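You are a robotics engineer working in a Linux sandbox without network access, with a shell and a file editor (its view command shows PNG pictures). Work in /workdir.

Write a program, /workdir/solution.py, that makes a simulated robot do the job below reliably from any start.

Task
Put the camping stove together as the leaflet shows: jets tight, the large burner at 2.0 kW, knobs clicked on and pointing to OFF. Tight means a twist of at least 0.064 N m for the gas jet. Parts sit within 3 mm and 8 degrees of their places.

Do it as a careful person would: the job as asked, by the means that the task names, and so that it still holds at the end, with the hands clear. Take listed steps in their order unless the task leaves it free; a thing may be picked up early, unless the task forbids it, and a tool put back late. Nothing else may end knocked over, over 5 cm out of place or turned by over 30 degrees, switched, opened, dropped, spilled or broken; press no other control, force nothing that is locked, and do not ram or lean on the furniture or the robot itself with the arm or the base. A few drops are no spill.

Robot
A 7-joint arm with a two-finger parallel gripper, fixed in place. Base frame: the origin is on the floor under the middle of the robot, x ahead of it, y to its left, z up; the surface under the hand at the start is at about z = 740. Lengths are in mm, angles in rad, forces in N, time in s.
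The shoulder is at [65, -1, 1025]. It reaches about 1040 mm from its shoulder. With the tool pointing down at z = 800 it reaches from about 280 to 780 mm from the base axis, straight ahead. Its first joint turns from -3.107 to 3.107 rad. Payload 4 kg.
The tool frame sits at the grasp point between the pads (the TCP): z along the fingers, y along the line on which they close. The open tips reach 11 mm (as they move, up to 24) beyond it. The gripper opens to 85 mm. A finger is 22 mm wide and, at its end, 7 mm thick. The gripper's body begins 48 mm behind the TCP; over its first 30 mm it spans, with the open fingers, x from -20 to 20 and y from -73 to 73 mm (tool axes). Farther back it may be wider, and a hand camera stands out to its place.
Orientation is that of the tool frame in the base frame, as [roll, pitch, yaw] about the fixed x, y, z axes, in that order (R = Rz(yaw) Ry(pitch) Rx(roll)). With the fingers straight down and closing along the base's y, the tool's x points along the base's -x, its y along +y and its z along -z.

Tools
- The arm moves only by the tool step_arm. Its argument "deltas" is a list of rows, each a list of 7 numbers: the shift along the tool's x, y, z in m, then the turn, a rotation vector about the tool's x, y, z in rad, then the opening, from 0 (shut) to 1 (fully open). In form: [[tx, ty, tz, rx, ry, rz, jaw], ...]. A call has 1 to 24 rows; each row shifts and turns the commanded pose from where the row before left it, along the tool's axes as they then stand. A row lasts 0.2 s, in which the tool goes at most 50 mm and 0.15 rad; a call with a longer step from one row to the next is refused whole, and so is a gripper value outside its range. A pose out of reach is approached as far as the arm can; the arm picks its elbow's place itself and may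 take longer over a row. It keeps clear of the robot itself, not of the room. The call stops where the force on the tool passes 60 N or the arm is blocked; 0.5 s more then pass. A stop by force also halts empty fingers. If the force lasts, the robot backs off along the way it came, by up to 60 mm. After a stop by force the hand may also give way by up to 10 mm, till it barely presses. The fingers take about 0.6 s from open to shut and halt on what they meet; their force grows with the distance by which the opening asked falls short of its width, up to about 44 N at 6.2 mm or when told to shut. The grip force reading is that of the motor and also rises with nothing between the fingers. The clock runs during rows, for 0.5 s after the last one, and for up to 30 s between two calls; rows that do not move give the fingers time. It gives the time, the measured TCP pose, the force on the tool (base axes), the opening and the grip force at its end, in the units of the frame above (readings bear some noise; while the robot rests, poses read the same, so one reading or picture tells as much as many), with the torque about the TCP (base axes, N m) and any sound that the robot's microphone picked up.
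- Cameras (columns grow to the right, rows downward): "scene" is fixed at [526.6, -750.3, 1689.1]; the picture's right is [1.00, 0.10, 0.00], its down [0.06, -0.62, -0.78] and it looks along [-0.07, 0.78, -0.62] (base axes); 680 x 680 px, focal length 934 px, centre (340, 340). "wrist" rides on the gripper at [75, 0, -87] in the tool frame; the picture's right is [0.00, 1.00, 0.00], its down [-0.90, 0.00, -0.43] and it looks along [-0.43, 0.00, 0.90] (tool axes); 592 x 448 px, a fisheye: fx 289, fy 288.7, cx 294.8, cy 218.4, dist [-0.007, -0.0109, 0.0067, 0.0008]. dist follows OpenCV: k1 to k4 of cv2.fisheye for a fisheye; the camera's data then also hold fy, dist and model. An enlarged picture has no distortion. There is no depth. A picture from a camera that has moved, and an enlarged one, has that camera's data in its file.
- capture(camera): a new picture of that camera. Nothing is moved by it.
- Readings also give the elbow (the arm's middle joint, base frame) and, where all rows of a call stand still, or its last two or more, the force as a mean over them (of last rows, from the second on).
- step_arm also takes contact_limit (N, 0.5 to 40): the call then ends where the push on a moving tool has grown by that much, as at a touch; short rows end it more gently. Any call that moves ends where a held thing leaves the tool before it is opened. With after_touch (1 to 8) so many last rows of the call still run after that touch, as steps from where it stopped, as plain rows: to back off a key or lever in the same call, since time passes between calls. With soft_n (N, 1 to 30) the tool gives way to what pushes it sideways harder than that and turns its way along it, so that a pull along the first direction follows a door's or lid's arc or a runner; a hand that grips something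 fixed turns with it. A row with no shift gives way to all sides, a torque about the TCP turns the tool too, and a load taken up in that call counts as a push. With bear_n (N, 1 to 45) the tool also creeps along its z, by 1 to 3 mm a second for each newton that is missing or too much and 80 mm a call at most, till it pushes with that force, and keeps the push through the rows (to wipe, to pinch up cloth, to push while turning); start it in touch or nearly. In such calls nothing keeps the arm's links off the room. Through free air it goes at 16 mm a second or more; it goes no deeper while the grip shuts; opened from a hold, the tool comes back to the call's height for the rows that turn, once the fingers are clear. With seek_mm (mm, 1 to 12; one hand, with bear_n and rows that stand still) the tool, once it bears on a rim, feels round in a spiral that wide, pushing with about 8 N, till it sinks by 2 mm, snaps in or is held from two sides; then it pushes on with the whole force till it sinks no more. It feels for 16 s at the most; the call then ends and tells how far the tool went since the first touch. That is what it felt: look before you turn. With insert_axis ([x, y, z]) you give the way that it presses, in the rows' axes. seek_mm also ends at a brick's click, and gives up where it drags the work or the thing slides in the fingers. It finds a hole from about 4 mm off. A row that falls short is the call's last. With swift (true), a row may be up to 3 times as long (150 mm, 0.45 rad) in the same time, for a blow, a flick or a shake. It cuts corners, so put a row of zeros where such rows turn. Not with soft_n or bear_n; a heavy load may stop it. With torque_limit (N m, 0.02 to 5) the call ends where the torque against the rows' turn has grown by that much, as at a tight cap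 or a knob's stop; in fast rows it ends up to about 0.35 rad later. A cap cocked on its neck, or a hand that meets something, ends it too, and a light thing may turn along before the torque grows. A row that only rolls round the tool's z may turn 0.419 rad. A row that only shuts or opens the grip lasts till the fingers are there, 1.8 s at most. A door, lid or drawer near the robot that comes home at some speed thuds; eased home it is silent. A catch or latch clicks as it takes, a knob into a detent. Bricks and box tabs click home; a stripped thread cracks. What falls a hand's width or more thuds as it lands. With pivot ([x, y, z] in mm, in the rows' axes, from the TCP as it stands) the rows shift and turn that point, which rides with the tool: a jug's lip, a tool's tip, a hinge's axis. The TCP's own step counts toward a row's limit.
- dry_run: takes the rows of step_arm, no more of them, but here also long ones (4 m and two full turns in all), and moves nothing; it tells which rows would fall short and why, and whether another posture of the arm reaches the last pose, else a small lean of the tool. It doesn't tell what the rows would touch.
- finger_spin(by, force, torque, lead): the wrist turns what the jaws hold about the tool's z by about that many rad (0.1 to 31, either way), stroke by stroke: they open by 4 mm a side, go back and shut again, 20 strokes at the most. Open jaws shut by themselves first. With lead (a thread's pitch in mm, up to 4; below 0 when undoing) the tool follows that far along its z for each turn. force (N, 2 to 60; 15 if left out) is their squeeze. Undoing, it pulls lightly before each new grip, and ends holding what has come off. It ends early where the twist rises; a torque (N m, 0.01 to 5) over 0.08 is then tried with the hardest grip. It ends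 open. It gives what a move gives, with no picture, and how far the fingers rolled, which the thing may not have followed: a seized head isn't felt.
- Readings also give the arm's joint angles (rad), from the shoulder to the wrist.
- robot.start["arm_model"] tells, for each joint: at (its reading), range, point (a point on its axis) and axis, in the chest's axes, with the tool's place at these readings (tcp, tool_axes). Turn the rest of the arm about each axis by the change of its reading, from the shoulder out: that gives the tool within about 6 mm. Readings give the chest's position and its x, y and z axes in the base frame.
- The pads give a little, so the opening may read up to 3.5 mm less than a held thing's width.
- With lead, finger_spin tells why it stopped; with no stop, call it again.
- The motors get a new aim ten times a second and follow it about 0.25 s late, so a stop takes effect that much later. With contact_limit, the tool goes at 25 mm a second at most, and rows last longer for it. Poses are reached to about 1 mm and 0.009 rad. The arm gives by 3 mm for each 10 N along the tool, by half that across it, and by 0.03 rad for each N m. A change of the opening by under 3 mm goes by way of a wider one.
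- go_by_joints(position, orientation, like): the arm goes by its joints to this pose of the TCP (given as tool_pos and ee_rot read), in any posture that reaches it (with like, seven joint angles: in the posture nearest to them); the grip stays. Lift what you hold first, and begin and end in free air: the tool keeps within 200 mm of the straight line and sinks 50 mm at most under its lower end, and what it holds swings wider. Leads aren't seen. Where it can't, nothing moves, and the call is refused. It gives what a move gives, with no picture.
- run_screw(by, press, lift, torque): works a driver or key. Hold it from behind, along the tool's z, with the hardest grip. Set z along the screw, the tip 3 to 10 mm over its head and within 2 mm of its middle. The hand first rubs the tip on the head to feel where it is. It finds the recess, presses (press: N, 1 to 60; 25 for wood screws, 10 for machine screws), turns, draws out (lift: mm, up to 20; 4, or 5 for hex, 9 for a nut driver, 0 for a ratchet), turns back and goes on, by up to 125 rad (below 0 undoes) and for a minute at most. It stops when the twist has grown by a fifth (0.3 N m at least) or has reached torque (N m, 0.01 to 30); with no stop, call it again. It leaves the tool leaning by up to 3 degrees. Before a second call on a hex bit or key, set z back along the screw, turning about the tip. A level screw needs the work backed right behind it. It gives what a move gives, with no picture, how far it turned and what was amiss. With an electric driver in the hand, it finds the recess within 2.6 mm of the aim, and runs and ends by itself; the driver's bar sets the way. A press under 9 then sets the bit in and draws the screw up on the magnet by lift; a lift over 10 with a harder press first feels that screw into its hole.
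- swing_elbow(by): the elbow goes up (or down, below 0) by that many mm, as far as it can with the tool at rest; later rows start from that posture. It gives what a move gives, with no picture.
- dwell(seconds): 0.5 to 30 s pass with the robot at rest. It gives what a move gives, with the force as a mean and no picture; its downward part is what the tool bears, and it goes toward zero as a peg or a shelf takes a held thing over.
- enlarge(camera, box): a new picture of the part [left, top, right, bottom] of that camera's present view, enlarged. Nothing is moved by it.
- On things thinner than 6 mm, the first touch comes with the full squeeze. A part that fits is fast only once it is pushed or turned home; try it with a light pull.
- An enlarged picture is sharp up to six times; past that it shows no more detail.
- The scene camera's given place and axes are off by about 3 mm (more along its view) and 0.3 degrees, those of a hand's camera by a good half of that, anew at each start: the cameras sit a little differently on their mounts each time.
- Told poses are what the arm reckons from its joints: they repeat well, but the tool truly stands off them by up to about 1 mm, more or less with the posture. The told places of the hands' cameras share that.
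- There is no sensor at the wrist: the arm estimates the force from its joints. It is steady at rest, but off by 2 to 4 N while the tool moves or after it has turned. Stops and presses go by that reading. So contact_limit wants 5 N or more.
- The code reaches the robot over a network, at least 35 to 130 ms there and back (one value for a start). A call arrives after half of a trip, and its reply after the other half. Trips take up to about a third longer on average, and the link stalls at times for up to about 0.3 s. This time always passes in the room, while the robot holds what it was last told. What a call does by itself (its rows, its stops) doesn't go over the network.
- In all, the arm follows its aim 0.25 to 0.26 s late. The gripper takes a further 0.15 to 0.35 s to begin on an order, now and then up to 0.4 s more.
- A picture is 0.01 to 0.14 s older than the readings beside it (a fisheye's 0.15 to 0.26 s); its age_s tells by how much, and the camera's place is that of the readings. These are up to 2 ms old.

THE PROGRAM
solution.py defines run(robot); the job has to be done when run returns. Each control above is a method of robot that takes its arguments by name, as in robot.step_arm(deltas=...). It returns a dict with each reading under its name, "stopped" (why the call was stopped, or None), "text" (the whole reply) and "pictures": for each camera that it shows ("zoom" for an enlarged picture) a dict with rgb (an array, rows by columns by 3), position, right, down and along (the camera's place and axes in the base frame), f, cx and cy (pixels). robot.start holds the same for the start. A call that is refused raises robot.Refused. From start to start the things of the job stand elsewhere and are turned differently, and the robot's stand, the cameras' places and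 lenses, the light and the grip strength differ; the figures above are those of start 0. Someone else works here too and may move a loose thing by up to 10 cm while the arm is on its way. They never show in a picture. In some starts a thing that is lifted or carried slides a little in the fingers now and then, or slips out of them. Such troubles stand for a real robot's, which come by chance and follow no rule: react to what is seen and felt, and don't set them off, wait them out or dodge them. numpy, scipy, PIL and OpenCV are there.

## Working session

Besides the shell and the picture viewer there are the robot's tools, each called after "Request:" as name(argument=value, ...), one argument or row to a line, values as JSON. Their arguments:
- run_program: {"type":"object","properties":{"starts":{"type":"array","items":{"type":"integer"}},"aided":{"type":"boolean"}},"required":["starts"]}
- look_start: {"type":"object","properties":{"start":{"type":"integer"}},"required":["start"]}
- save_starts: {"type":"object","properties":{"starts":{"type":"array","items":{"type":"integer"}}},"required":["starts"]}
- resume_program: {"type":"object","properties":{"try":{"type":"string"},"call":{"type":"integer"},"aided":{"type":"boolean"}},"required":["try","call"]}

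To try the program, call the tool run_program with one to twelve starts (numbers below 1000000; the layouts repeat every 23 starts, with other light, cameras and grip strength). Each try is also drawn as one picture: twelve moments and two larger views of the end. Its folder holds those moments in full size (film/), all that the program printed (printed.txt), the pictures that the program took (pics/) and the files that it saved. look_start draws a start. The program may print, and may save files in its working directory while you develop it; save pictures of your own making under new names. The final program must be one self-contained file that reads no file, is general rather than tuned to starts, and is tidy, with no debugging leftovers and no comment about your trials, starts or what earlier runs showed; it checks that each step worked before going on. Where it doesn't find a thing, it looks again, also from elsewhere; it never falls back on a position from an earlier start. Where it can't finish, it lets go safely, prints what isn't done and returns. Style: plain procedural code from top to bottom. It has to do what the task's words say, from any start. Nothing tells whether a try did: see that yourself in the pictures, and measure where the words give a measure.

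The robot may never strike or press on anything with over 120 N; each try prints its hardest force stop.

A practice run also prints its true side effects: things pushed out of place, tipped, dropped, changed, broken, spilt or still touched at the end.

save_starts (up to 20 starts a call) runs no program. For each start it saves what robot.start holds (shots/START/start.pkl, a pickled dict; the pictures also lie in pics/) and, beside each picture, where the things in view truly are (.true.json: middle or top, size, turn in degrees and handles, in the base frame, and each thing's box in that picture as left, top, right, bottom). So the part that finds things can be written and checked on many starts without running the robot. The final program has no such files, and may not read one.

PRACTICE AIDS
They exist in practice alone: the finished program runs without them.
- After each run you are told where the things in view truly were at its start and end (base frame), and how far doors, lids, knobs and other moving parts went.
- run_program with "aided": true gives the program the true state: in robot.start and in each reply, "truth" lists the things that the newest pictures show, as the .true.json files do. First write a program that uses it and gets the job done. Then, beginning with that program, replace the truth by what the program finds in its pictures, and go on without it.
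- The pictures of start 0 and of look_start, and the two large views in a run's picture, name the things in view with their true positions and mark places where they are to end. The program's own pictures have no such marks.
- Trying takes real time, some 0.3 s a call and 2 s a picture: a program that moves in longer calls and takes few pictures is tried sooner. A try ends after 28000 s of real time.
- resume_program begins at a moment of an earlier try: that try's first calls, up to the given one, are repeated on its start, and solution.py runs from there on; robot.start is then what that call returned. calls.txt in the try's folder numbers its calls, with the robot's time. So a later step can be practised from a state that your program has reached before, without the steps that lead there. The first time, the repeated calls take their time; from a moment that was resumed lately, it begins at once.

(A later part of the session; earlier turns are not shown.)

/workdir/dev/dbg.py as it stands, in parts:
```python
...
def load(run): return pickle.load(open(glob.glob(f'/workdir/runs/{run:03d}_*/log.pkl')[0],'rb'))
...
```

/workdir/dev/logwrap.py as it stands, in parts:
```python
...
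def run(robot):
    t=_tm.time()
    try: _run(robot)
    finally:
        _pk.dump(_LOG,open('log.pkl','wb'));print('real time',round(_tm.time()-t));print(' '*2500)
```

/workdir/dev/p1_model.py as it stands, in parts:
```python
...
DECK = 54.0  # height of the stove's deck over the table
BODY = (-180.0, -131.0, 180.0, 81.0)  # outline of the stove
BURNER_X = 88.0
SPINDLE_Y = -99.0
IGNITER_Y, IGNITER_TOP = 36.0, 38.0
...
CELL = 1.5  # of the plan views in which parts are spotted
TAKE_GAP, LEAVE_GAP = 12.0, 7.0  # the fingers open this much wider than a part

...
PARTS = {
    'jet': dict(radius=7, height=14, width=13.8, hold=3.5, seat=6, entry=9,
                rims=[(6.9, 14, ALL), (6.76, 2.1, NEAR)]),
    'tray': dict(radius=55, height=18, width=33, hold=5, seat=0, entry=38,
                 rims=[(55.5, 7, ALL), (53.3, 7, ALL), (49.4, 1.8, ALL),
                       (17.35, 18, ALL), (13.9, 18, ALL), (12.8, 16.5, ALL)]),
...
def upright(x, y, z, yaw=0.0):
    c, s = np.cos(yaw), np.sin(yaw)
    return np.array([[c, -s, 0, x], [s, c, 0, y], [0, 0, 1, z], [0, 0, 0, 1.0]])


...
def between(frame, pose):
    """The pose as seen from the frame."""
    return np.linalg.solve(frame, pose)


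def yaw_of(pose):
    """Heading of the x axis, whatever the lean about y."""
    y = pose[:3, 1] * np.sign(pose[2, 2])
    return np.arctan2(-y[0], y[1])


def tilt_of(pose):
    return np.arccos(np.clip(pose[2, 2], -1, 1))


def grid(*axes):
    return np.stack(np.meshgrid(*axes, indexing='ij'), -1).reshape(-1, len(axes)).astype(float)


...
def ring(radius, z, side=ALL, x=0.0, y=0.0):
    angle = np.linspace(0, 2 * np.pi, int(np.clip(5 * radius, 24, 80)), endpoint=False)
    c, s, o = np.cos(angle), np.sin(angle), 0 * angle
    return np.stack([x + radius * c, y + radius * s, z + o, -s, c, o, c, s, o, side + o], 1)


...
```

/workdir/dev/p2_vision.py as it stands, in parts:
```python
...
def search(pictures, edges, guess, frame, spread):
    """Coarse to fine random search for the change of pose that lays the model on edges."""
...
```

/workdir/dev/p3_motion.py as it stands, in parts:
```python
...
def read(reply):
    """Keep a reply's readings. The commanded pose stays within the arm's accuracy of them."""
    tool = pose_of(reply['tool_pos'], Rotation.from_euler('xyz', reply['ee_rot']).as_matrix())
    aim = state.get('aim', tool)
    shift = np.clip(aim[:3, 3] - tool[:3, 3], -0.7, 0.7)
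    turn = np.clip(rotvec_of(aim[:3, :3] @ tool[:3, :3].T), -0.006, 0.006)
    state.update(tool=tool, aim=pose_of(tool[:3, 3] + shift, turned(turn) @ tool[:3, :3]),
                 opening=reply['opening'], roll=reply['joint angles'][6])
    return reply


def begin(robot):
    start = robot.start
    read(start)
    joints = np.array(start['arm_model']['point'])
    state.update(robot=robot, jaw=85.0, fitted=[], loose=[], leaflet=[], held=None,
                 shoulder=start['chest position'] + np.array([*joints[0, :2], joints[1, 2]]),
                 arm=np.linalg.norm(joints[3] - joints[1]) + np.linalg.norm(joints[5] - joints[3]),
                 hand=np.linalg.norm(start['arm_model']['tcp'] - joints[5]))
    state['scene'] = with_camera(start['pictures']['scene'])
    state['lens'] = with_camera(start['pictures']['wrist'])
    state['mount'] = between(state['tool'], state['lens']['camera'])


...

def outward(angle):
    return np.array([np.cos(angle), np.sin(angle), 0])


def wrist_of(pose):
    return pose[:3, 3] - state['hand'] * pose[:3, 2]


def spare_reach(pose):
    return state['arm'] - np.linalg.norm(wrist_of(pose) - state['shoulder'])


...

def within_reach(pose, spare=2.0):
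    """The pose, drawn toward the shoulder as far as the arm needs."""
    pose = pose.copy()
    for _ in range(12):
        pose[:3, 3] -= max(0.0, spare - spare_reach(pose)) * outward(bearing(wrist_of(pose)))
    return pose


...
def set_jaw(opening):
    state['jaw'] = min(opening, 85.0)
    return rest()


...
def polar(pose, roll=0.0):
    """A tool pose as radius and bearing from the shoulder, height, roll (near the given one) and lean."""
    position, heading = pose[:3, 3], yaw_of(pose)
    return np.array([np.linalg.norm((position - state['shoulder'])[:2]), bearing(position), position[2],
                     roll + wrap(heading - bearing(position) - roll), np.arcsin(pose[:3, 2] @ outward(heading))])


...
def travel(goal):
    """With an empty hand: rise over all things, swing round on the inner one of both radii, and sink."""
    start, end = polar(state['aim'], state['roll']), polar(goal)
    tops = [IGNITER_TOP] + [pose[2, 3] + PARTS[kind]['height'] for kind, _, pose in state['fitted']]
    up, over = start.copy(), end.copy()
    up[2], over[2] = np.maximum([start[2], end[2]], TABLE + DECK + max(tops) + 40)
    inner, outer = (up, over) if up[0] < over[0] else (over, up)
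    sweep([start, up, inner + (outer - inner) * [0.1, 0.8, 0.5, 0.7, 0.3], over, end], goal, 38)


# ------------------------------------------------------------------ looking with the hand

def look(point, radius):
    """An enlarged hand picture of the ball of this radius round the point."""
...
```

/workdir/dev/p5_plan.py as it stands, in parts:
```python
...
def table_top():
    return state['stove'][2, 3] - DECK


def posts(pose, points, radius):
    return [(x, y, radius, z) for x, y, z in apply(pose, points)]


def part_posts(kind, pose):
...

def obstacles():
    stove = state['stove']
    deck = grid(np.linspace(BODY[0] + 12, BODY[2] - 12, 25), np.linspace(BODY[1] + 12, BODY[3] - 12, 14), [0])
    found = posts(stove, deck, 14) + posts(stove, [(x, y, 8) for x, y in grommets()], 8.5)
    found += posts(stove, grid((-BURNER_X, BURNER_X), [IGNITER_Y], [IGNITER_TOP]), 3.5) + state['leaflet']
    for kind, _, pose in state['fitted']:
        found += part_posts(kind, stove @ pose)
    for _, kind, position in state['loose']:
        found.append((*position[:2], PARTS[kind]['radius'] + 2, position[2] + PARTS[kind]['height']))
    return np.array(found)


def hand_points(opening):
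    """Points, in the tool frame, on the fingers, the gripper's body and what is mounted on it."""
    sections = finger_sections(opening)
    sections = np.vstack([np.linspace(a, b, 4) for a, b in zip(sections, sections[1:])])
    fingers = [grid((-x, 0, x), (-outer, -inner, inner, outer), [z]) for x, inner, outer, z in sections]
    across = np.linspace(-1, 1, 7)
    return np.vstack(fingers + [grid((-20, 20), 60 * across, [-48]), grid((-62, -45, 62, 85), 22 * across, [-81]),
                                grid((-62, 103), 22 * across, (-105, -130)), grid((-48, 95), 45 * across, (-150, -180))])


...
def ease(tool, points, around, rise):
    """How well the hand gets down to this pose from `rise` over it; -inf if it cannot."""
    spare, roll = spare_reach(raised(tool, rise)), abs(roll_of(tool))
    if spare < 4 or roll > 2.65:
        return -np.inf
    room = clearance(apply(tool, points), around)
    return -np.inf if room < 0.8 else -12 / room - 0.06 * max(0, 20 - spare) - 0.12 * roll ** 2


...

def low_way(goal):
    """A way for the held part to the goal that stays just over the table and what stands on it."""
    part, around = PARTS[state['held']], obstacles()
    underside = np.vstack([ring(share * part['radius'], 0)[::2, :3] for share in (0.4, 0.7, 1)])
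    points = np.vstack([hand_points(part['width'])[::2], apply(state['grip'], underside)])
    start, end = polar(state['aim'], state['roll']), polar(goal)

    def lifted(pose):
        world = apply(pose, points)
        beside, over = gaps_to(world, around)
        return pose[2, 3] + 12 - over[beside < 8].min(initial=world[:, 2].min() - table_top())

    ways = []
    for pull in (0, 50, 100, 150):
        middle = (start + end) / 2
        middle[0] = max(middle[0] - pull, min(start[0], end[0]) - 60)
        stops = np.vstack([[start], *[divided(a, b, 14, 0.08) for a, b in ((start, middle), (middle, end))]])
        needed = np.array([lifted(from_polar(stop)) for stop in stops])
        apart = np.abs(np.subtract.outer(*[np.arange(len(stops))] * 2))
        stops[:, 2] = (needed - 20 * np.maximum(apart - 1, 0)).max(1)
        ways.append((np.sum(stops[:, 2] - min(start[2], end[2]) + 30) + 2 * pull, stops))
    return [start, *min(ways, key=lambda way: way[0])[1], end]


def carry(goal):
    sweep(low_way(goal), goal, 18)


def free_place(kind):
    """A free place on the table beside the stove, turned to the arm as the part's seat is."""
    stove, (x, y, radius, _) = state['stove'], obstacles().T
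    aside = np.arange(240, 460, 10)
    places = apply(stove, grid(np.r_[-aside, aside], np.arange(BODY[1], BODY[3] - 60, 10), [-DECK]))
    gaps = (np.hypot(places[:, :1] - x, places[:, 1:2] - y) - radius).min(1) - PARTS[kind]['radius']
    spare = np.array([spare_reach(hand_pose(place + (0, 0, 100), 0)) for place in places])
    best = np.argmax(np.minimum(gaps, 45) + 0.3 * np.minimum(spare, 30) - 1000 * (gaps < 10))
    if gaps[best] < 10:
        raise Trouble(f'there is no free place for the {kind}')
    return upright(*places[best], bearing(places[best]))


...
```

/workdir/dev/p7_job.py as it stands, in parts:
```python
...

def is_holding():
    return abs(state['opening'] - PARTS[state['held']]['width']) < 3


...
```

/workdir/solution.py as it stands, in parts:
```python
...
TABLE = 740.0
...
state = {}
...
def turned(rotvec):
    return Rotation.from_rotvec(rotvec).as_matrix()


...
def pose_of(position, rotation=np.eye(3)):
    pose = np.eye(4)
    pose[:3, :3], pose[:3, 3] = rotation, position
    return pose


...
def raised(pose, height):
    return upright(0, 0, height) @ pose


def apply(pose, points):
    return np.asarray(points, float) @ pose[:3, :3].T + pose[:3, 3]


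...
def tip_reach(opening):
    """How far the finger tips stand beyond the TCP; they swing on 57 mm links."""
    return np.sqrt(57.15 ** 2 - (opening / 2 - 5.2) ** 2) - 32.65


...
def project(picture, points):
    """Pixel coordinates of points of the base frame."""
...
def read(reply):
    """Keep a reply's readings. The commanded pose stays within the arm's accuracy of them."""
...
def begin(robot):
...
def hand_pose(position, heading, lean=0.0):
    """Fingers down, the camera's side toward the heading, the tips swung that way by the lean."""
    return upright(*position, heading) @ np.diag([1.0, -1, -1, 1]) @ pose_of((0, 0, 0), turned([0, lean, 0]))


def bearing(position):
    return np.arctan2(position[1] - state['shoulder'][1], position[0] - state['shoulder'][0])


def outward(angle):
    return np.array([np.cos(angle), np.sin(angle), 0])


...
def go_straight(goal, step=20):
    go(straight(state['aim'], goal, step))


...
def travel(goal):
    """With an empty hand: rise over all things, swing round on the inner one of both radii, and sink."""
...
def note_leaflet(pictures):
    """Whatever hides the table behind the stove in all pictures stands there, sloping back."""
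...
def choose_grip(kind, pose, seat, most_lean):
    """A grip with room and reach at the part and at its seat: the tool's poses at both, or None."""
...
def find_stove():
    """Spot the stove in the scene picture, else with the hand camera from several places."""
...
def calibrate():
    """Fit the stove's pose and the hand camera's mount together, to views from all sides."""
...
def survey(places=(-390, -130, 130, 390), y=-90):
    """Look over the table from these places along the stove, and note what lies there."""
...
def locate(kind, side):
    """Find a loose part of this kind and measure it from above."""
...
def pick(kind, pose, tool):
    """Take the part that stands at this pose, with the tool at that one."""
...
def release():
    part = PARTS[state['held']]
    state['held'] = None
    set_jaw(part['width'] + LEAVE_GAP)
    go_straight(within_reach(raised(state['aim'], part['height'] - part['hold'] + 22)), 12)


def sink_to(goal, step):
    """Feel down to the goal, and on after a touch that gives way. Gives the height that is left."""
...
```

Request:
resume_program(
  try="012_start8",
  call=56,
  aided=true,
)

```text
start 8: the program ran to its end; ended at 191 s after 26 calls; force stops 0; side effects: cs jet1 is still touched; picture: runs/013_start8/film.png
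truly, at the start (base frame, mm): stove body middle [344.0, 471.0, 786.0], turned -44.0 degrees; drip tray middle [93.0, 648.0, 749.0], turned 37.0 degrees; mixing tube middle [59.0, 489.0, 753.0], turned -104.0 degrees; large burner crown middle [591.0, 175.0, 748.0], turned 105.0 degrees; large burner cap middle [-48.0, 771.0, 748.0], turned 75.0 degrees; pan support middle [179.0, 789.0, 775.0], turned -35.0 degrees; drip tray middle [464.0, 204.0, 749.0], turned -133.0 degrees; mixing tube middle [208.0, 361.0, 753.0], turned 92.0 degrees; small burner crown middle [-26.0, 677.0, 748.0], turned 49.0 degrees; small burner cap middle [489.0, 48.0, 748.0], turned 125.0 degrees; pan support middle [620.0, 360.0, 775.0], turned 133.0 degrees; gas jet middle [246.0, 318.0, 747.0], turned 147.0 degrees; control knob middle [110.0, 439.0, 750.0], turned 73.0 degrees; gas jet middle [225.0, 285.0, 747.0], turned 146.0 degrees; control knob middle [314.0, 266.0, 750.0], turned 24.0 degrees
truly, at the end (base frame, mm): stove body middle [344.0, 471.0, 786.0], turned -44.0 degrees; drip tray middle [93.0, 648.0, 749.0], turned 37.0 degrees; mixing tube middle [59.0, 489.0, 753.0], turned -104.0 degrees; large burner crown middle [591.0, 175.0, 748.0], turned 105.0 degrees; large burner cap middle [-48.0, 771.0, 748.0], turned 75.0 degrees; pan support middle [179.0, 789.0, 775.0], turned -35.0 degrees; drip tray middle [464.0, 204.0, 749.0], turned -133.0 degrees; mixing tube middle [208.0, 361.0, 753.0], turned 92.0 degrees; small burner crown middle [-26.0, 677.0, 748.0], turned 49.0 degrees; small burner cap middle [489.0, 48.0, 748.0], turned 125.0 degrees; pan support middle [620.0, 360.0, 775.0], turned 133.0 degrees; gas jet middle [290.0, 543.0, 807.0], turned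 159.0 degrees; control knob middle [110.0, 439.0, 750.0], turned 73.0 degrees; gas jet middle [406.0, 411.0, 884.0], turned 136.0 degrees; control knob middle [314.0, 266.0, 750.0], turned 24.0 degrees; leaflet middle [628.0, 624.0, 873.0], turned -43.0 degrees
180.2 [  44.8 -216.8  -14. ] 13.7 38.5 None [-2.3 -0.4 21. ] 0
181.2 [  46.8 -192.5  -14. ] 13.7 38.6 None [-1.3 -0.4 21. ] 0
182.2 [ 4.760e+01 -1.811e+02 -1.000e-01] 13.7 39.0 None [-1.6  0.2 20.9] 0
183.2 [  49.  -168.6   20.2] 13.7 9.8 None [-0.5  0.  23.2] 1
184.2 [  50.7 -156.7   39.8] 10.8 33.7 None [  0.2   0.1 -24.2] 2
185.2 [  55.2 -132.4   39. ] 10.8 34.0 None [ -0.7  -0.8 -24. ] 2
186.2 [  59.9 -108.5   40.1] 10.8 34.1 None [ -1.4  -0.3 -24.9] 2
187.2 [ 64.9 -84.6  39.7] 10.8 34.1 None [ -1.2  -0.7 -24.3] 2
188.2 [ 71.4 -60.7  43.9] 10.8 34.2 None [ -0.6  -0.4 -24.1] 2
189.2 [ 79.7 -37.3  40.2] 10.8 34.1 None [ -0.7  -0.6 -24.8] 2
190.2 [ 87.8 -13.6  39.8] 10.8 33.8 None [ -1.2  -0.6 -24.2] 2
191.2 [ 86.7 -13.2  65.4] 10.8 33.9 None [ -0.8  -0.  -24.6] 3
```

```bash
cd /workdir
cat > tmp/exp1.py <<'EOF'
import pickle
def run(robot):
    begin(robot)
    print(robot.start['joint angles'])
    b=bearing(state['tool'][:3,3])
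    home=hand_pose(state['shoulder']+430*outward(b)+(0,0,10),b)
    def gj(T,like=None):
        kw={} if like is None else dict(like=like)
        r=robot.go_by_joints(position=T[:3,3].tolist(),orientation=Rotation.from_matrix(T[:3,:3]).as_euler('xyz').tolist(),**kw)
        state['aim']=T
        read(r);print(r['clock'],r['stopped'],r['joint angles'],r['tool_pos'],r['opening']);return r
    like=[float(b),0.35,0,1.45,0,1.33,0]
    print(gj(home,like)['text'])
    find_stove();calibrate();note_leaflet(survey())
    out={}
    for kind in ('jet','tube','knob','small crown','small cap','large crown','large cap'):
        pose=locate(kind,1)
        g=choose_grip(kind,pose,pose,0.7)
        pick(kind,pose,g[0])
        back=state['aim']
        travel(home)
        cam=state['scene']['camera'][:3,3];P=np.array([480,-170,1270.])
        z=(cam-P)/np.linalg.norm(cam-P);y=np.cross(z,[0,0,1]);y/=np.linalg.norm(y);R=np.stack([np.cross(y,z),y,z],1)
        for k,ang in enumerate((0,0.6,1.45)):
            T=pose_of(P,R@turned([0,-ang,0]))
            gj(T) if k==0 else go_straight(T)
            c=state['tool']@state['grip']
            u,v=project(state['scene'],apply(c,(0,0,8)))
            p=robot.enlarge(camera='scene',box=[u-57,v-57,u+57,v+57])['pictures']['zoom']
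            out[kind,k]=(p,c)
        gj(home,like)
        travel(back);sink_to(raised(back,-13.5),2.5);release()
        state['loose'].append((1,kind,np.array([*pose[:2,3],TABLE])))
        pickle.dump(out,open('under.pkl','wb'))
EOF
cat dev/p[0-9]_*.py tmp/exp1.py > solution.py
python3 - <<'EOF'
import pickle
for i in range(23):
    s=pickle.load(open(f'shots/{i}/start.pkl','rb'));print(i,s['joint angles'],s['tool_pos'],s['ee_rot'][2],s['chest position'])
EOF
```

```text
0 [1.3, 0.339, -0.089, 1.471, 0.03, 1.333, 1.749] [150.5, 434.9, 1039.0] 3.14 [0.0, -0.0, 1024.8]
1 [-0.068, 0.291, -0.719, 1.47, 0.192, 1.456, 2.489] [419.8, 179.7, 1083.9] 3.141 [-0.0, -0.0, 1024.8]
2 [-0.087, 0.374, -0.705, 1.562, 0.248, 1.299, 2.492] [445.7, 169.4, 1025.4] -3.14 [0.1, 0.0, 1024.7]
3 [0.963, 0.295, -0.003, 1.571, 0.0, 1.274, 2.175] [299.5, 349.1, 1026.5] -3.142 [0.1, -0.1, 1024.9]
4 [0.361, 0.471, -0.332, 1.283, 0.152, 1.412, 2.457] [475.9, 262.6, 1042.0] -3.142 [-0.0, 0.0, 1025.0]
5 [0.482, 0.164, -0.251, 1.566, 0.042, 1.415, 2.405] [348.0, 240.0, 1082.5] -3.141 [-0.1, -0.0, 1024.7]
6 [-0.387, 0.62, -0.955, 1.377, 0.501, 1.398, 2.58] [538.5, 72.1, 1010.0] 3.142 [-0.1, -0.0, 1024.9]
7 [0.489, 0.464, -0.208, 1.297, 0.093, 1.388, 2.449] [462.2, 286.2, 1036.0] 3.142 [0.3, 0.0, 1024.8]
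8 [1.546, 0.321, -0.017, 1.447, 0.007, 1.374, 1.578] [64.2, 440.7, 1053.5] 3.141 [0.1, 0.1, 1024.7]
9 [-0.014, 0.286, -0.592, 1.531, 0.161, 1.374, 2.55] [427.7, 169.1, 1059.1] 3.14 [0.1, 0.0, 1024.9]
10 [0.171, 0.414, -0.501, 1.388, 0.197, 1.389, 2.47] [462.9, 219.6, 1045.9] 3.142 [-0.0, 0.0, 1024.8]
11 [1.166, 0.316, -0.052, 1.506, 0.019, 1.321, 1.925] [215.5, 405.9, 1037.8] -3.14 [0.0, 0.0, 1024.5]
12 [0.072, 0.265, -0.538, 1.435, 0.136, 1.477, 2.534] [420.8, 185.6, 1093.8] -3.141 [-0.0, 0.1, 1024.8]
13 [0.185, 0.508, 0.761, 1.396, -0.349, 1.374, -2.562] [527.1, -131.6, 1017.3] 3.142 [0.2, 0.1, 1024.6]
14 [-0.599, 0.501, -1.086, 1.412, 0.438, 1.487, 2.672] [494.7, 29.6, 1063.7] -3.141 [0.1, 0.2, 1024.9]
15 [0.075, 0.274, -0.565, 1.459, 0.147, 1.452, 2.499] [417.0, 193.8, 1084.8] 3.14 [0.0, -0.4, 1025.0]
16 [2.182, -0.744, 1.459, 1.566, 0.742, 1.648, 2.45] [468.9, -20.2, 1058.3] 3.14 [-0.0, 0.1, 1024.9]
17 [1.489, 0.337, 0.023, 1.384, -0.007, 1.419, 1.674] [102.3, 448.3, 1064.9] -3.142 [-0.0, 0.1, 1024.8]
18 [0.003, 0.335, -0.682, 1.616, 0.218, 1.269, 2.417] [415.0, 197.5, 1021.5] 3.141 [-0.1, -0.0, 1024.9]
19 [1.171, 0.33, -0.023, 1.562, 0.007, 1.248, 1.946] [221.2, 403.3, 1014.4] -3.141 [0.1, 0.1, 1024.7]
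20 [0.129, 0.276, -0.574, 1.426, 0.15, 1.485, 2.442] [406.4, 214.2, 1094.5] 3.141 [-0.1, 0.1, 1024.8]
21 [1.269, 0.103, -0.01, 1.607, 0.0, 1.429, 1.862] [161.1, 340.1, 1089.8] 3.141 [0.1, 0.2, 1024.6]
22 [2.061, -0.667, 1.361, 1.646, 0.651, 1.639, 2.443] [425.5, -13.6, 1075.9] -3.138 [-0.1, 0.1, 1024.7]
```

Request:
run_program(
  starts=[16],
  aided=true,
)

```text
start 16: the program crashed; ended at 67 s after 33 calls; force stops 0; side effects: cs jet1 is still touched; picture: runs/014_start16/film.png
truly, at the start (base frame, mm): stove body middle [425.0, 490.0, 786.0], turned -46.0 degrees; drip tray middle [164.0, 635.0, 749.0], turned -29.0 degrees; mixing tube middle [108.0, 538.0, 753.0], turned -57.0 degrees; large burner crown middle [609.0, 53.0, 748.0], turned -75.0 degrees; large burner cap middle [6.0, 761.0, 748.0], turned -18.0 degrees; pan support middle [278.0, 763.0, 775.0], turned -70.0 degrees; drip tray middle [560.0, 230.0, 749.0], turned -130.0 degrees; mixing tube middle [216.0, 442.0, 753.0], turned 48.0 degrees; small burner crown middle [-82.0, 690.0, 748.0], turned -139.0 degrees; small burner cap middle [738.0, 143.0, 748.0], turned 148.0 degrees; pan support middle [727.0, 294.0, 775.0], turned 46.0 degrees; gas jet middle [156.0, 423.0, 747.0], turned 80.0 degrees; control knob middle [303.0, 364.0, 750.0], turned 163.0 degrees; gas jet middle [402.0, 289.0, 747.0], turned -157.0 degrees; control knob middle [411.0, 188.0, 750.0], turned 125.0 degrees
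truly, at the end (base frame, mm): stove body middle [425.0, 490.0, 786.0], turned -46.0 degrees; drip tray middle [164.0, 635.0, 749.0], turned -29.0 degrees; mixing tube middle [108.0, 538.0, 753.0], turned -57.0 degrees; large burner crown middle [609.0, 53.0, 748.0], turned -75.0 degrees; large burner cap middle [6.0, 761.0, 748.0], turned -18.0 degrees; pan support middle [278.0, 763.0, 775.0], turned -70.0 degrees; drip tray middle [560.0, 230.0, 749.0], turned -130.0 degrees; mixing tube middle [216.0, 442.0, 753.0], turned 48.0 degrees; small burner crown middle [-82.0, 690.0, 748.0], turned -139.0 degrees; small burner cap middle [738.0, 143.0, 748.0], turned 148.0 degrees; pan support middle [727.0, 294.0, 775.0], turned 46.0 degrees; gas jet middle [156.0, 423.0, 747.0], turned 80.0 degrees; control knob middle [303.0, 364.0, 750.0], turned 163.0 degrees; gas jet middle [487.0, -21.0, 1015.0], turned 161.0 degrees; control knob middle [411.0, 188.0, 750.0], turned 125.0 degrees
[2.182, -0.744, 1.459, 1.566, 0.742, 1.648, 2.45]
7.8 None [-0.054, 0.305, -0.007, 1.529, 0.007, 1.306, -0.003] [489.5, -21.2, 1034.6] 85.2
clock: 7.8
tool_pos: [489.5, -21.2, 1034.6]
ee_rot: [3.136, 0.0, -0.05]
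wrist_force: [0.7, -2.7, -3.4]
ft_torque: [0.49, 0.07, 0.28]
opening: 85.2
gripper_force: 0.0
joint angles: [-0.054, 0.305, -0.007, 1.529, 0.007, 1.306, -0.003]
elbow: [186.0, -12.1, 1426.0]
chest position: [-0.0, 0.1, 1024.9]
chest axes: [[1.0, 0.0, 0.0], [0.0, 1.0, 0.0], [0.0, 0.0, 1.0]]
Traceback (most recent call last):
  File "solution.py", line 1177, in run
    gj(T) if k==0 else go_straight(T)
    ~~^^^
  File "solution.py", line 1160, in gj
    r=robot.go_by_joints(position=T[:3,3].tolist(),orientation=Rotation.from_matrix(T[:3,:3]).as_euler('xyz').tolist(),**kw)
Refused: it found no way there; nothing moved
```

```bash
cd /workdir && mkdir -p dev/old && cp dev/p[0-9]_*.py dev/old/ && sed -n 7p runs/012_start9/printed.txt; grep -n "==\|fit measure_part" runs/012_start9/printed.txt | tail -8; grep -n -A3 -B4 "TROUBLE" runs/012_start17/printed.txt | cut -c1-200; python3 - <<'EOF'
import re,glob,numpy as np
for f in sorted(glob.glob('/workdir/runs/01[012]_*/printed.txt')):
    cur=''
    L=open(f).read().split('\n')
    for i,l in enumerate(L):
        if l.startswith('=='): cur=l
        if 'measure_grip' in l and 'measure_grip' in L[i-1]:
            d=[float(x) for x in re.search(r'd \[(.*)\]',l).group(1).split()]
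            if np.linalg.norm(d)>1.3 and 'tube' not in cur: print(f.split('/')[-2],cur,l[-50:],'|',L[i-1][-7:])
EOF
```

```text
[(0.99, 'tube', [268.0, 381.0]), (0.99, 'tube', [520.0, 61.0]), (0.98, 'small cap', [709.0, 173.0]), (0.98, 'large crown', [649.0, 96.0]), (0.97, 'jet', [200.0, 484.0]), (0.97, 'jet', [249.0, 339.0]), (0.96, 'small crown', [127.0, 496.0]), (0.96, 'large cap', [336.0, 755.0]), (0.94, 'support', [192.0, 848.0]), (0.9, 'support', [646.0, 297.0]), (0.86, 'tray', [156.0, 639.0]), (0.8, 'tray', [498.0, 176.0]), (0.63, 'knob', [412.0, 239.0]), (0.62, 'knob', [42.0, 578.0]), (0.47, 'jet', [577.0, 482.0])] 256
155:      fit measure_part [100] 478.27 429.79 793.83 yaw -0.8 tilt 0.3 d [ 0.5 -0.  -0.2] q 0.78
157:== knob -1
158:      fit measure_part [102] 408.64 239.82 739.54 yaw -0.0 tilt 0.0 d [ 0.  -0.1 -0.5] q 1.00
159:      fit measure_part [102] 408.63 239.82 739.45 yaw 48.3 tilt 0.0 d [-0.  -0.  -0.1] q 0.99
161:      fit measure_part [103] 408.72 239.64 740.31 yaw 48.4 tilt 0.0 d [ 0.1 -0.2  0.9] q 0.87
162:      fit measure_part [104] 408.70 239.71 740.08 yaw 48.4 tilt 0.2 d [-0.   0.1 -0.2] q 0.91
170:      fit measure_part [107] 284.33 488.16 796.10 yaw 43.8 tilt 0.1 d [-0.  -0.1 -0.9] q 0.83
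172:== knob 1
91-== small crown 1
92-      fit measure_part [59] 62.93 714.46 739.95 yaw -0.0 tilt 0.0 d [ 0.1  0.5 -0.2] q 0.93
93-   PLAN lean 0.00 rolls 0.0 0.1 False
94-      fit measure_part [60] 63.29 714.44 739.50 yaw -0.0 tilt 0.0 d [ 0.4 -0.  -0.4] q 0.99
95:TROUBLE the fingers missed the small crown
96-      fit measure_part [63] 7.38 691.92 739.88 yaw -0.0 tilt 0.0 d [-0.1 -0.  -0.2] q 0.94
97-   PLAN lean 0.00 rolls -0.1 0.1 False
98-      fit measure_part [64] 7.32 691.79 738.94 yaw -0.0 tilt 0.0 d [-0.1 -0.1 -0.9] q 0.98
010_start0 == jet 1  829.56 yaw 6.0 tilt 3.9 d [-0.4 -0.1 -1.3] q 0.85 |  q 0.79
010_start0 == tray 1 853.14 yaw 45.4 tilt 0.2 d [ 1.7 -0.2  0.2] q 0.87 |  q 0.87
010_start0 == large crown -1 852.90 yaw 66.0 tilt 0.5 d [ 1.3 -0.6 -0.1] q 0.94 |  q 0.94
010_start0 == small crown 1 52.98 yaw -74.0 tilt 0.1 d [-0.5  1.5 -0.1] q 0.86 |  q 0.86
010_start0 == knob -1 829.29 yaw 46.1 tilt 0.2 d [ 1.7  2.2 -0.7] q 0.91 |  q 0.26
010_start0 == knob 1 831.46 yaw 45.9 tilt 0.3 d [ 1.7 -0.6  0.1] q 0.80 |  q 0.81
012_start11 == tray 1 851.27 yaw 45.0 tilt 1.1 d [ 0.  -0.1 -4.6] q 0.94 |  q 0.57
012_start11 == support -1 822.85 yaw 90.5 tilt 4.8 d [-0.  -4.9 -2.7] q 0.77 |  q 0.37
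012_start5 == large cap -1 7 859.08 yaw -35.5 tilt 0.3 d [0.1 0.1 1.5] q 0.90 |  q 0.90
012_start6 == support -1 826.74 yaw 89.5 tilt 0.6 d [-0.4 -0.6  1.8] q 0.84 |  q 0.85
012_start9 == large cap -1 54.60 yaw -16.0 tilt 0.3 d [ 0.2  0.1 -4.6] q 0.87 |  q 0.39
```

```bash
cd /workdir && python3 - <<'EOF'
import re
def sub(f,a,b):
    s=open(f).read(); assert s.count(a)==1,(f,a,s.count(a)); open(f,'w').write(s.replace(a,b))
f='dev/p1_model.py'
sub(f,"SPINDLE_Y = -99.0","SPINDLE_Y, SPINDLE_TOP = -99.0, 15.0")
sub(f,"BURNER_X = 88.0","BURNER_X, STUD_TOP = 88.0, 16.0")
f='dev/p3_motion.py'
sub(f,"opening=reply['opening'], roll=reply['joint angles'][6])","opening=reply['opening'], joints=reply['joint angles'])")
sub(f,"arm=np.linalg.norm(joints[3] - joints[1]) + np.linalg.norm(joints[5] - joints[3]),","upper_arm=np.linalg.norm(joints[3] - joints[1]), forearm=np.linalg.norm(joints[5] - joints[3]),")
sub(f,"return state['arm'] - np","return state['upper_arm'] + state['forearm'] - np")
sub(f,'''def within_reach(pose, spare=2.0):
    """The pose, drawn toward the shoulder as far as the arm needs."""
    pose = pose.copy()
    for _ in range(12):
        pose[:3, 3] -= max(0.0, spare - spare_reach(pose)) * outward(bearing(wrist_of(pose)))
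    return pose
''','''def wrist_joints(pose):
    """Where the last three joints stand in this pose, with the elbow up."""
    offset = wrist_of(pose) - state['shoulder']
    span, upper, fore = np.linalg.norm(offset), state['upper_arm'], state['forearm']
    slope = np.arcsin(offset[2] / span) - np.arccos(np.clip((span ** 2 + fore ** 2 - upper ** 2) / (2 * span * fore), -1, 1))
    bend = between(hand_pose((0, 0, 0), bearing(wrist_of(pose)), np.pi / 2 + slope), pose)
    return np.array([np.arctan2(bend[1, 2], -bend[0, 2]), tilt_of(bend), np.arctan2(bend[2, 1], bend[2, 0])])


def within_reach(pose, spare=2.0):
    """The pose, moved toward the shoulder or away from it as far as the arm needs."""
    pose = pose.copy()
    for _ in range(12):
        move = max(0.0, NEAREST - radius_of(wrist_of(pose))) - max(0.0, spare - spare_reach(pose))
        pose[:3, 3] += move * outward(bearing(wrist_of(pose)))
    return pose
''')
sub(f,'''def outward(angle):''','''def radius_of(position):
    return np.linalg.norm((position - state['shoulder'])[:2])


def outward(angle):''')
sub(f,"np.array([np.linalg.norm((position - state['shoulder'])[:2]), bearing(position), position[2],","np.array([radius_of(position), bearing(position), position[2],")
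sub(f,"polar(state['aim'], state['roll']), polar(goal)","polar(state['aim'], state['joints'][6]), polar(goal)")
sub(f,'''# ------------------------------------------------------------------ looking with the hand''','''def go_home():
    """From high over the table, take up the plain posture: elbow up, fingers down, camera outward."""
    angle = float(bearing(state['tool'][:3, 3]))
    home = hand_pose(state['shoulder'] + 400 * outward(angle) + (0, 0, 30), angle)
    reply = state['robot'].go_by_joints(position=home[:3, 3].tolist(), orientation=[np.pi, 0.0, angle],
                                        like=[angle, 0.3, 0.0, 1.5, 0.0, 1.3, 0.0])
    state['aim'] = home
    read(reply)


# ------------------------------------------------------------------ looking with the hand''')
sub('dev/p1_model.py',"TAKE_GAP, LEAVE_GAP","NEAREST = 260.0  # the wrist keeps this far from the arm's first axis\nTAKE_GAP, LEAVE_GAP")
f='dev/p5_plan.py'
sub(f,"polar(state['aim'], state['roll']), polar(goal)","polar(state['aim'], state['joints'][6]), polar(goal)")
sub(f,'''def obstacles():
    stove = state['stove']
''','''def stove_posts():
    stove = state['stove']
''')
sub(f,'''    found += posts(stove, grid((-BURNER_X, BURNER_X), [IGNITER_Y], [IGNITER_TOP]), 3.5) + state['leaflet']
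    for kind, _, pose in state['fitted']:
        found += part_posts(kind, stove @ pose)
    for _, kind, position in state['loose']:
        found.append((*position[:2], PARTS[kind]['radius'] + 2, position[2] + PARTS[kind]['height']))
    return np.array(found)
''','''    for y, top, radius in ((IGNITER_Y, IGNITER_TOP, 3.5), (SPINDLE_Y, SPINDLE_TOP, 3), (0, STUD_TOP, 2.5), (0, 6, 12)):
        found += posts(stove, grid((-BURNER_X, BURNER_X), [y], [top]), radius)
    for kind, _, pose in state['fitted']:
        found += part_posts(kind, stove @ pose)
    return found


def obstacles():
    loose = [(x, y, PARTS[kind]['radius'] + 2, z + PARTS[kind]['height']) for _, kind, (x, y, z) in state['loose']]
    return np.array(stove_posts() + state['leaflet'] + loose)


def part_points(kind):
    """Points, in its own frame, on the ends of the cylinder that covers a part."""
    part = PARTS[kind]
    return np.vstack([ring(share * part['radius'], z)[::2, :3]
                      for share, z in ((0.4, 0), (0.7, 0), (1, 0), (1, part['height']))])
''')
sub(f,'''    if spare < 4 or roll > 2.65:
        return -np.inf
''','''    if spare < 4 or roll > 2.65 or radius_of(wrist_of(tool)) < NEAREST or any(abs(wrist_joints(tool)) > (2, 1.95, 2.85)):
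        return -np.inf
''')
sub(f,'''    part, around = PARTS[state['held']], obstacles()
    underside = np.vstack([ring(share * part['radius'], 0)[::2, :3] for share in (0.4, 0.7, 1)])
    points = np.vstack([hand_points(part['width'])[::2], apply(state['grip'], underside)])
''','''    around = obstacles()
    points = np.vstack([hand_points(state['opening'])[::2], apply(state['grip'], part_points(state['held']))])
''')
sub(f,'''grid((-48, 95), 45 * across, (-150, -180))])''','''grid((-48, 95), 45 * across, (-150, -180)),
                                grid((-45, 45), (-45, 0, 45), np.arange(-360, -200, 30))])''')
sub(f,"on the fingers, the gripper's body and what is mounted on it.","on the fingers, the gripper's body, the camera and the wrist.")
sub(f,'''def low_way(goal):''','''def width_across(kind, grip):
    """How wide a part is between the pads; `grip` is its pose in the tool frame."""
    return PARTS[kind]['height' if abs(grip[1, 2]) > 0.7 else 'width']


def choose_turn(kind, pose, place):
    """A grip on a fallen part that sets it down at the place as nearly upright as there is room for."""
    part, around = PARTS[kind], obstacles()
    middle = (0, 0, part['height'] / 2)
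    topple = np.arctan2(part['width'], part['height'])  # tilted by less, it falls back on its foot
    tilts, losses = (0, topple - 0.2, topple, np.pi / 2, np.pi - topple, np.pi), (0, 8, 50, 40, 90, 80)
    if state.get('want'): tilts, losses = (0, state['want'], 3.2), (90, 0, 90)
    leans, headings = np.arange(-0.9, 1.15, 0.1), np.radians(np.arange(0, 360, 30))
    points = hand_points(part['width'] + LEAVE_GAP)
    ends = []
    for lean in leans:
        tips = place[:3, 3] + (0, 0, max(1 + 11 * abs(np.sin(lean)), part['radius'] - 6))
        tools = [hand_pose(tips, yaw_of(place) + heading, lean) @ pose_of((0, 0, -24)) for heading in headings]
        ends.append(max(((ease(tool, points, around, 30), tool) for tool in tools), key=lambda end: end[0]))
    best, choice = -np.inf, None
    downhill = np.arctan2(pose[1, 2], pose[0, 2])
    for heading, lean, aside, depth in grid(downhill + headings, leans, (-9, -4, 0, 4, 9), (2, 4, 6)):
        taking = hand_pose(apply(pose, middle), heading, lean)
        if 0.2 < abs(taking[:3, 1] @ pose[:3, 2]) < 0.97:
            continue
        width = width_across(kind, between(taking, pose))
        taking = taking @ pose_of((aside, 0, depth - tip_reach(width)))
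        here = ease(taking, hand_points(width + TAKE_GAP), around, 30) - 0.05 * aside ** 2 + 0.5 * depth
        grip = between(taking, pose)
        for there, leaving in ends:
            score = here + there - np.interp(tilt_of(leaving @ grip), tilts, losses)
            if score > best:
                best, choice = score, (taking, leaving, grip)
    if choice is None:
        return None
    taking, leaving, grip = choice
    lowest = apply(leaving, np.vstack([points, apply(grip, part_points(kind))]))[:, 2].min()
    return taking, pose_of(place[:3, 3] - (*apply(leaving @ grip, middle)[:2], lowest)) @ leaving


def low_way(goal):''')
sub(f,'''def free_place(kind):
    """A free place on the table beside the stove, turned to the arm as the part's seat is."""
    stove, (x, y, radius, _) = state['stove'], obstacles().T
    aside = np.arange(240, 460, 10)
    places = apply(stove, grid(np.r_[-aside, aside], np.arange(BODY[1], BODY[3] - 60, 10), [-DECK]))
    gaps = (np.hypot(places[:, :1] - x, places[:, 1:2] - y) - radius).min(1) - PARTS[kind]['radius']
    spare = np.array([spare_reach(hand_pose(place + (0, 0, 100), 0)) for place in places])
    best = np.argmax(np.minimum(gaps, 45) + 0.3 * np.minimum(spare, 30) - 1000 * (gaps < 10))
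''','''def free_place(kind):
    """A free place on the table beside the stove, in easy reach and near the hand."""
    stove, (x, y, radius, top) = state['stove'], obstacles().T
    places = apply(stove, grid(np.arange(-450, 460, 10), np.arange(BODY[1] - 40, BODY[3] - 60, 10), [-DECK]))
    gaps = np.hypot(places[:, :1] - x, places[:, 1:2] - y) - radius - PARTS[kind]['radius']
    room, gaps = (gaps - 0.6 * np.minimum(top - table_top(), 70)).min(1), gaps.min(1)
    spare = np.array([spare_reach(hand_pose(place + (0, 0, 100), 0)) for place in places])
    way = np.linalg.norm(places - state['tool'][:3, 3], axis=1)
    best = np.argmax(np.minimum(room, 40) + 0.3 * np.minimum(spare, 30) - 0.02 * way - 1000 * (gaps < 10))
''')
f='dev/p7_job.py'
sub(f,'''def is_holding():
    return abs(state['opening'] - PARTS[state['held']]['width']) < 3
''','''def is_holding():
    return abs(state['opening'] - width_across(state['held'], state['grip'])) < 3
''')
EOF
cat > tmp/exp1.py <<'EOF'
import pickle
def views(point,radius):
    pics=[]
    for roll in (-2.0,0,2.0):
        lean=0.9
        pose=hand_pose((0,0,0),bearing(point)+roll,0.0 if roll else 0.9)
        if roll: pose=hand_pose((0,0,0),bearing(point)+roll/2,0.0)
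        cam=pose@state['mount']
        d=cam[:3,2]
        pose[:3,3]=point-210*d-cam[:3,3]
        travel(within_reach(pose,10))
        pics.append(look(point,radius))
    return pics
def run(robot):
    begin(robot);go_home()
    find_stove();calibrate();note_leaflet(survey())
    k=int(round(robot.start['joint angles'][0]*1000))
    kinds={1300:('jet','small crown'),963:('tube','small cap'),1546:('knob','large crown'),1489:('large cap','jet'),1171:('knob','tube')}[k]
    for kind in kinds:
      try:
        pose=locate(kind,1);part=PARTS[kind]
        for want in (np.pi/2,3.14):
            state['want']=want
            place=free_place(kind)
            g=choose_turn(kind,pose,place)
            if g is None: print('no grip');break
            taking,leaving=g
            print(kind,'leans',polar(taking)[3:],polar(leaving)[3:],'tilt',tilt_of(leaving@between(taking,pose)),between(taking,pose@upright(0,0,part['height']/2))[:3,3].round(1))
            state['jaw']=part['width']+TAKE_GAP
            travel(raised(taking,35));print('left',sink_to(taking,4),state['joints'],wrist_joints(taking).round(2))
            set_jaw(0);state.update(held=kind,grip=between(taking,pose));print(state['opening'])
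            go_straight(raised(state['aim'],12),6)
            carry(within_reach(raised(leaving,12)));print('left',sink_to(leaving,2.5),state['joints'],wrist_joints(leaving).round(2))
            pose=state['tool']@state['grip'];state['held']=None
            set_jaw(part['width']+LEAVE_GAP);go_straight(within_reach(raised(state['aim'],60)),12)
            c=apply(pose,(0,0,part['height']/2))
            state['tag']=(kind,want,pose)
            t=[o for o in robot.capture(camera='wrist')['truth'] if kind.split()[-1] in o['name']]
            t=min(t,key=lambda o:np.linalg.norm(o['centre']-c));print(c.round(),t)
            views(np.array(t['centre'],float),part['radius']+20)
            state['tag']=None
            tilt=np.radians(t['tilt']);h=np.arctan2(pose[1,2],pose[0,2])
            pose=upright(*t['centre'],h)@pose_of((0,0,0),turned([0,tilt,0]))@upright(0,0,-part['height']/2)
        state['loose'].append((1,kind,np.array([*t['centre'][:2],TABLE])))
      except Trouble as e:
        print('TROUBLE',e);break
EOF
cat dev/p[0-9]_*.py tmp/exp1.py dev/logwrap.py > solution.py; sed -i "s/;print(' '\*2500)//; s/^    print('      fit'.*/    pass/" solution.py
```

```text
(no output)
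```

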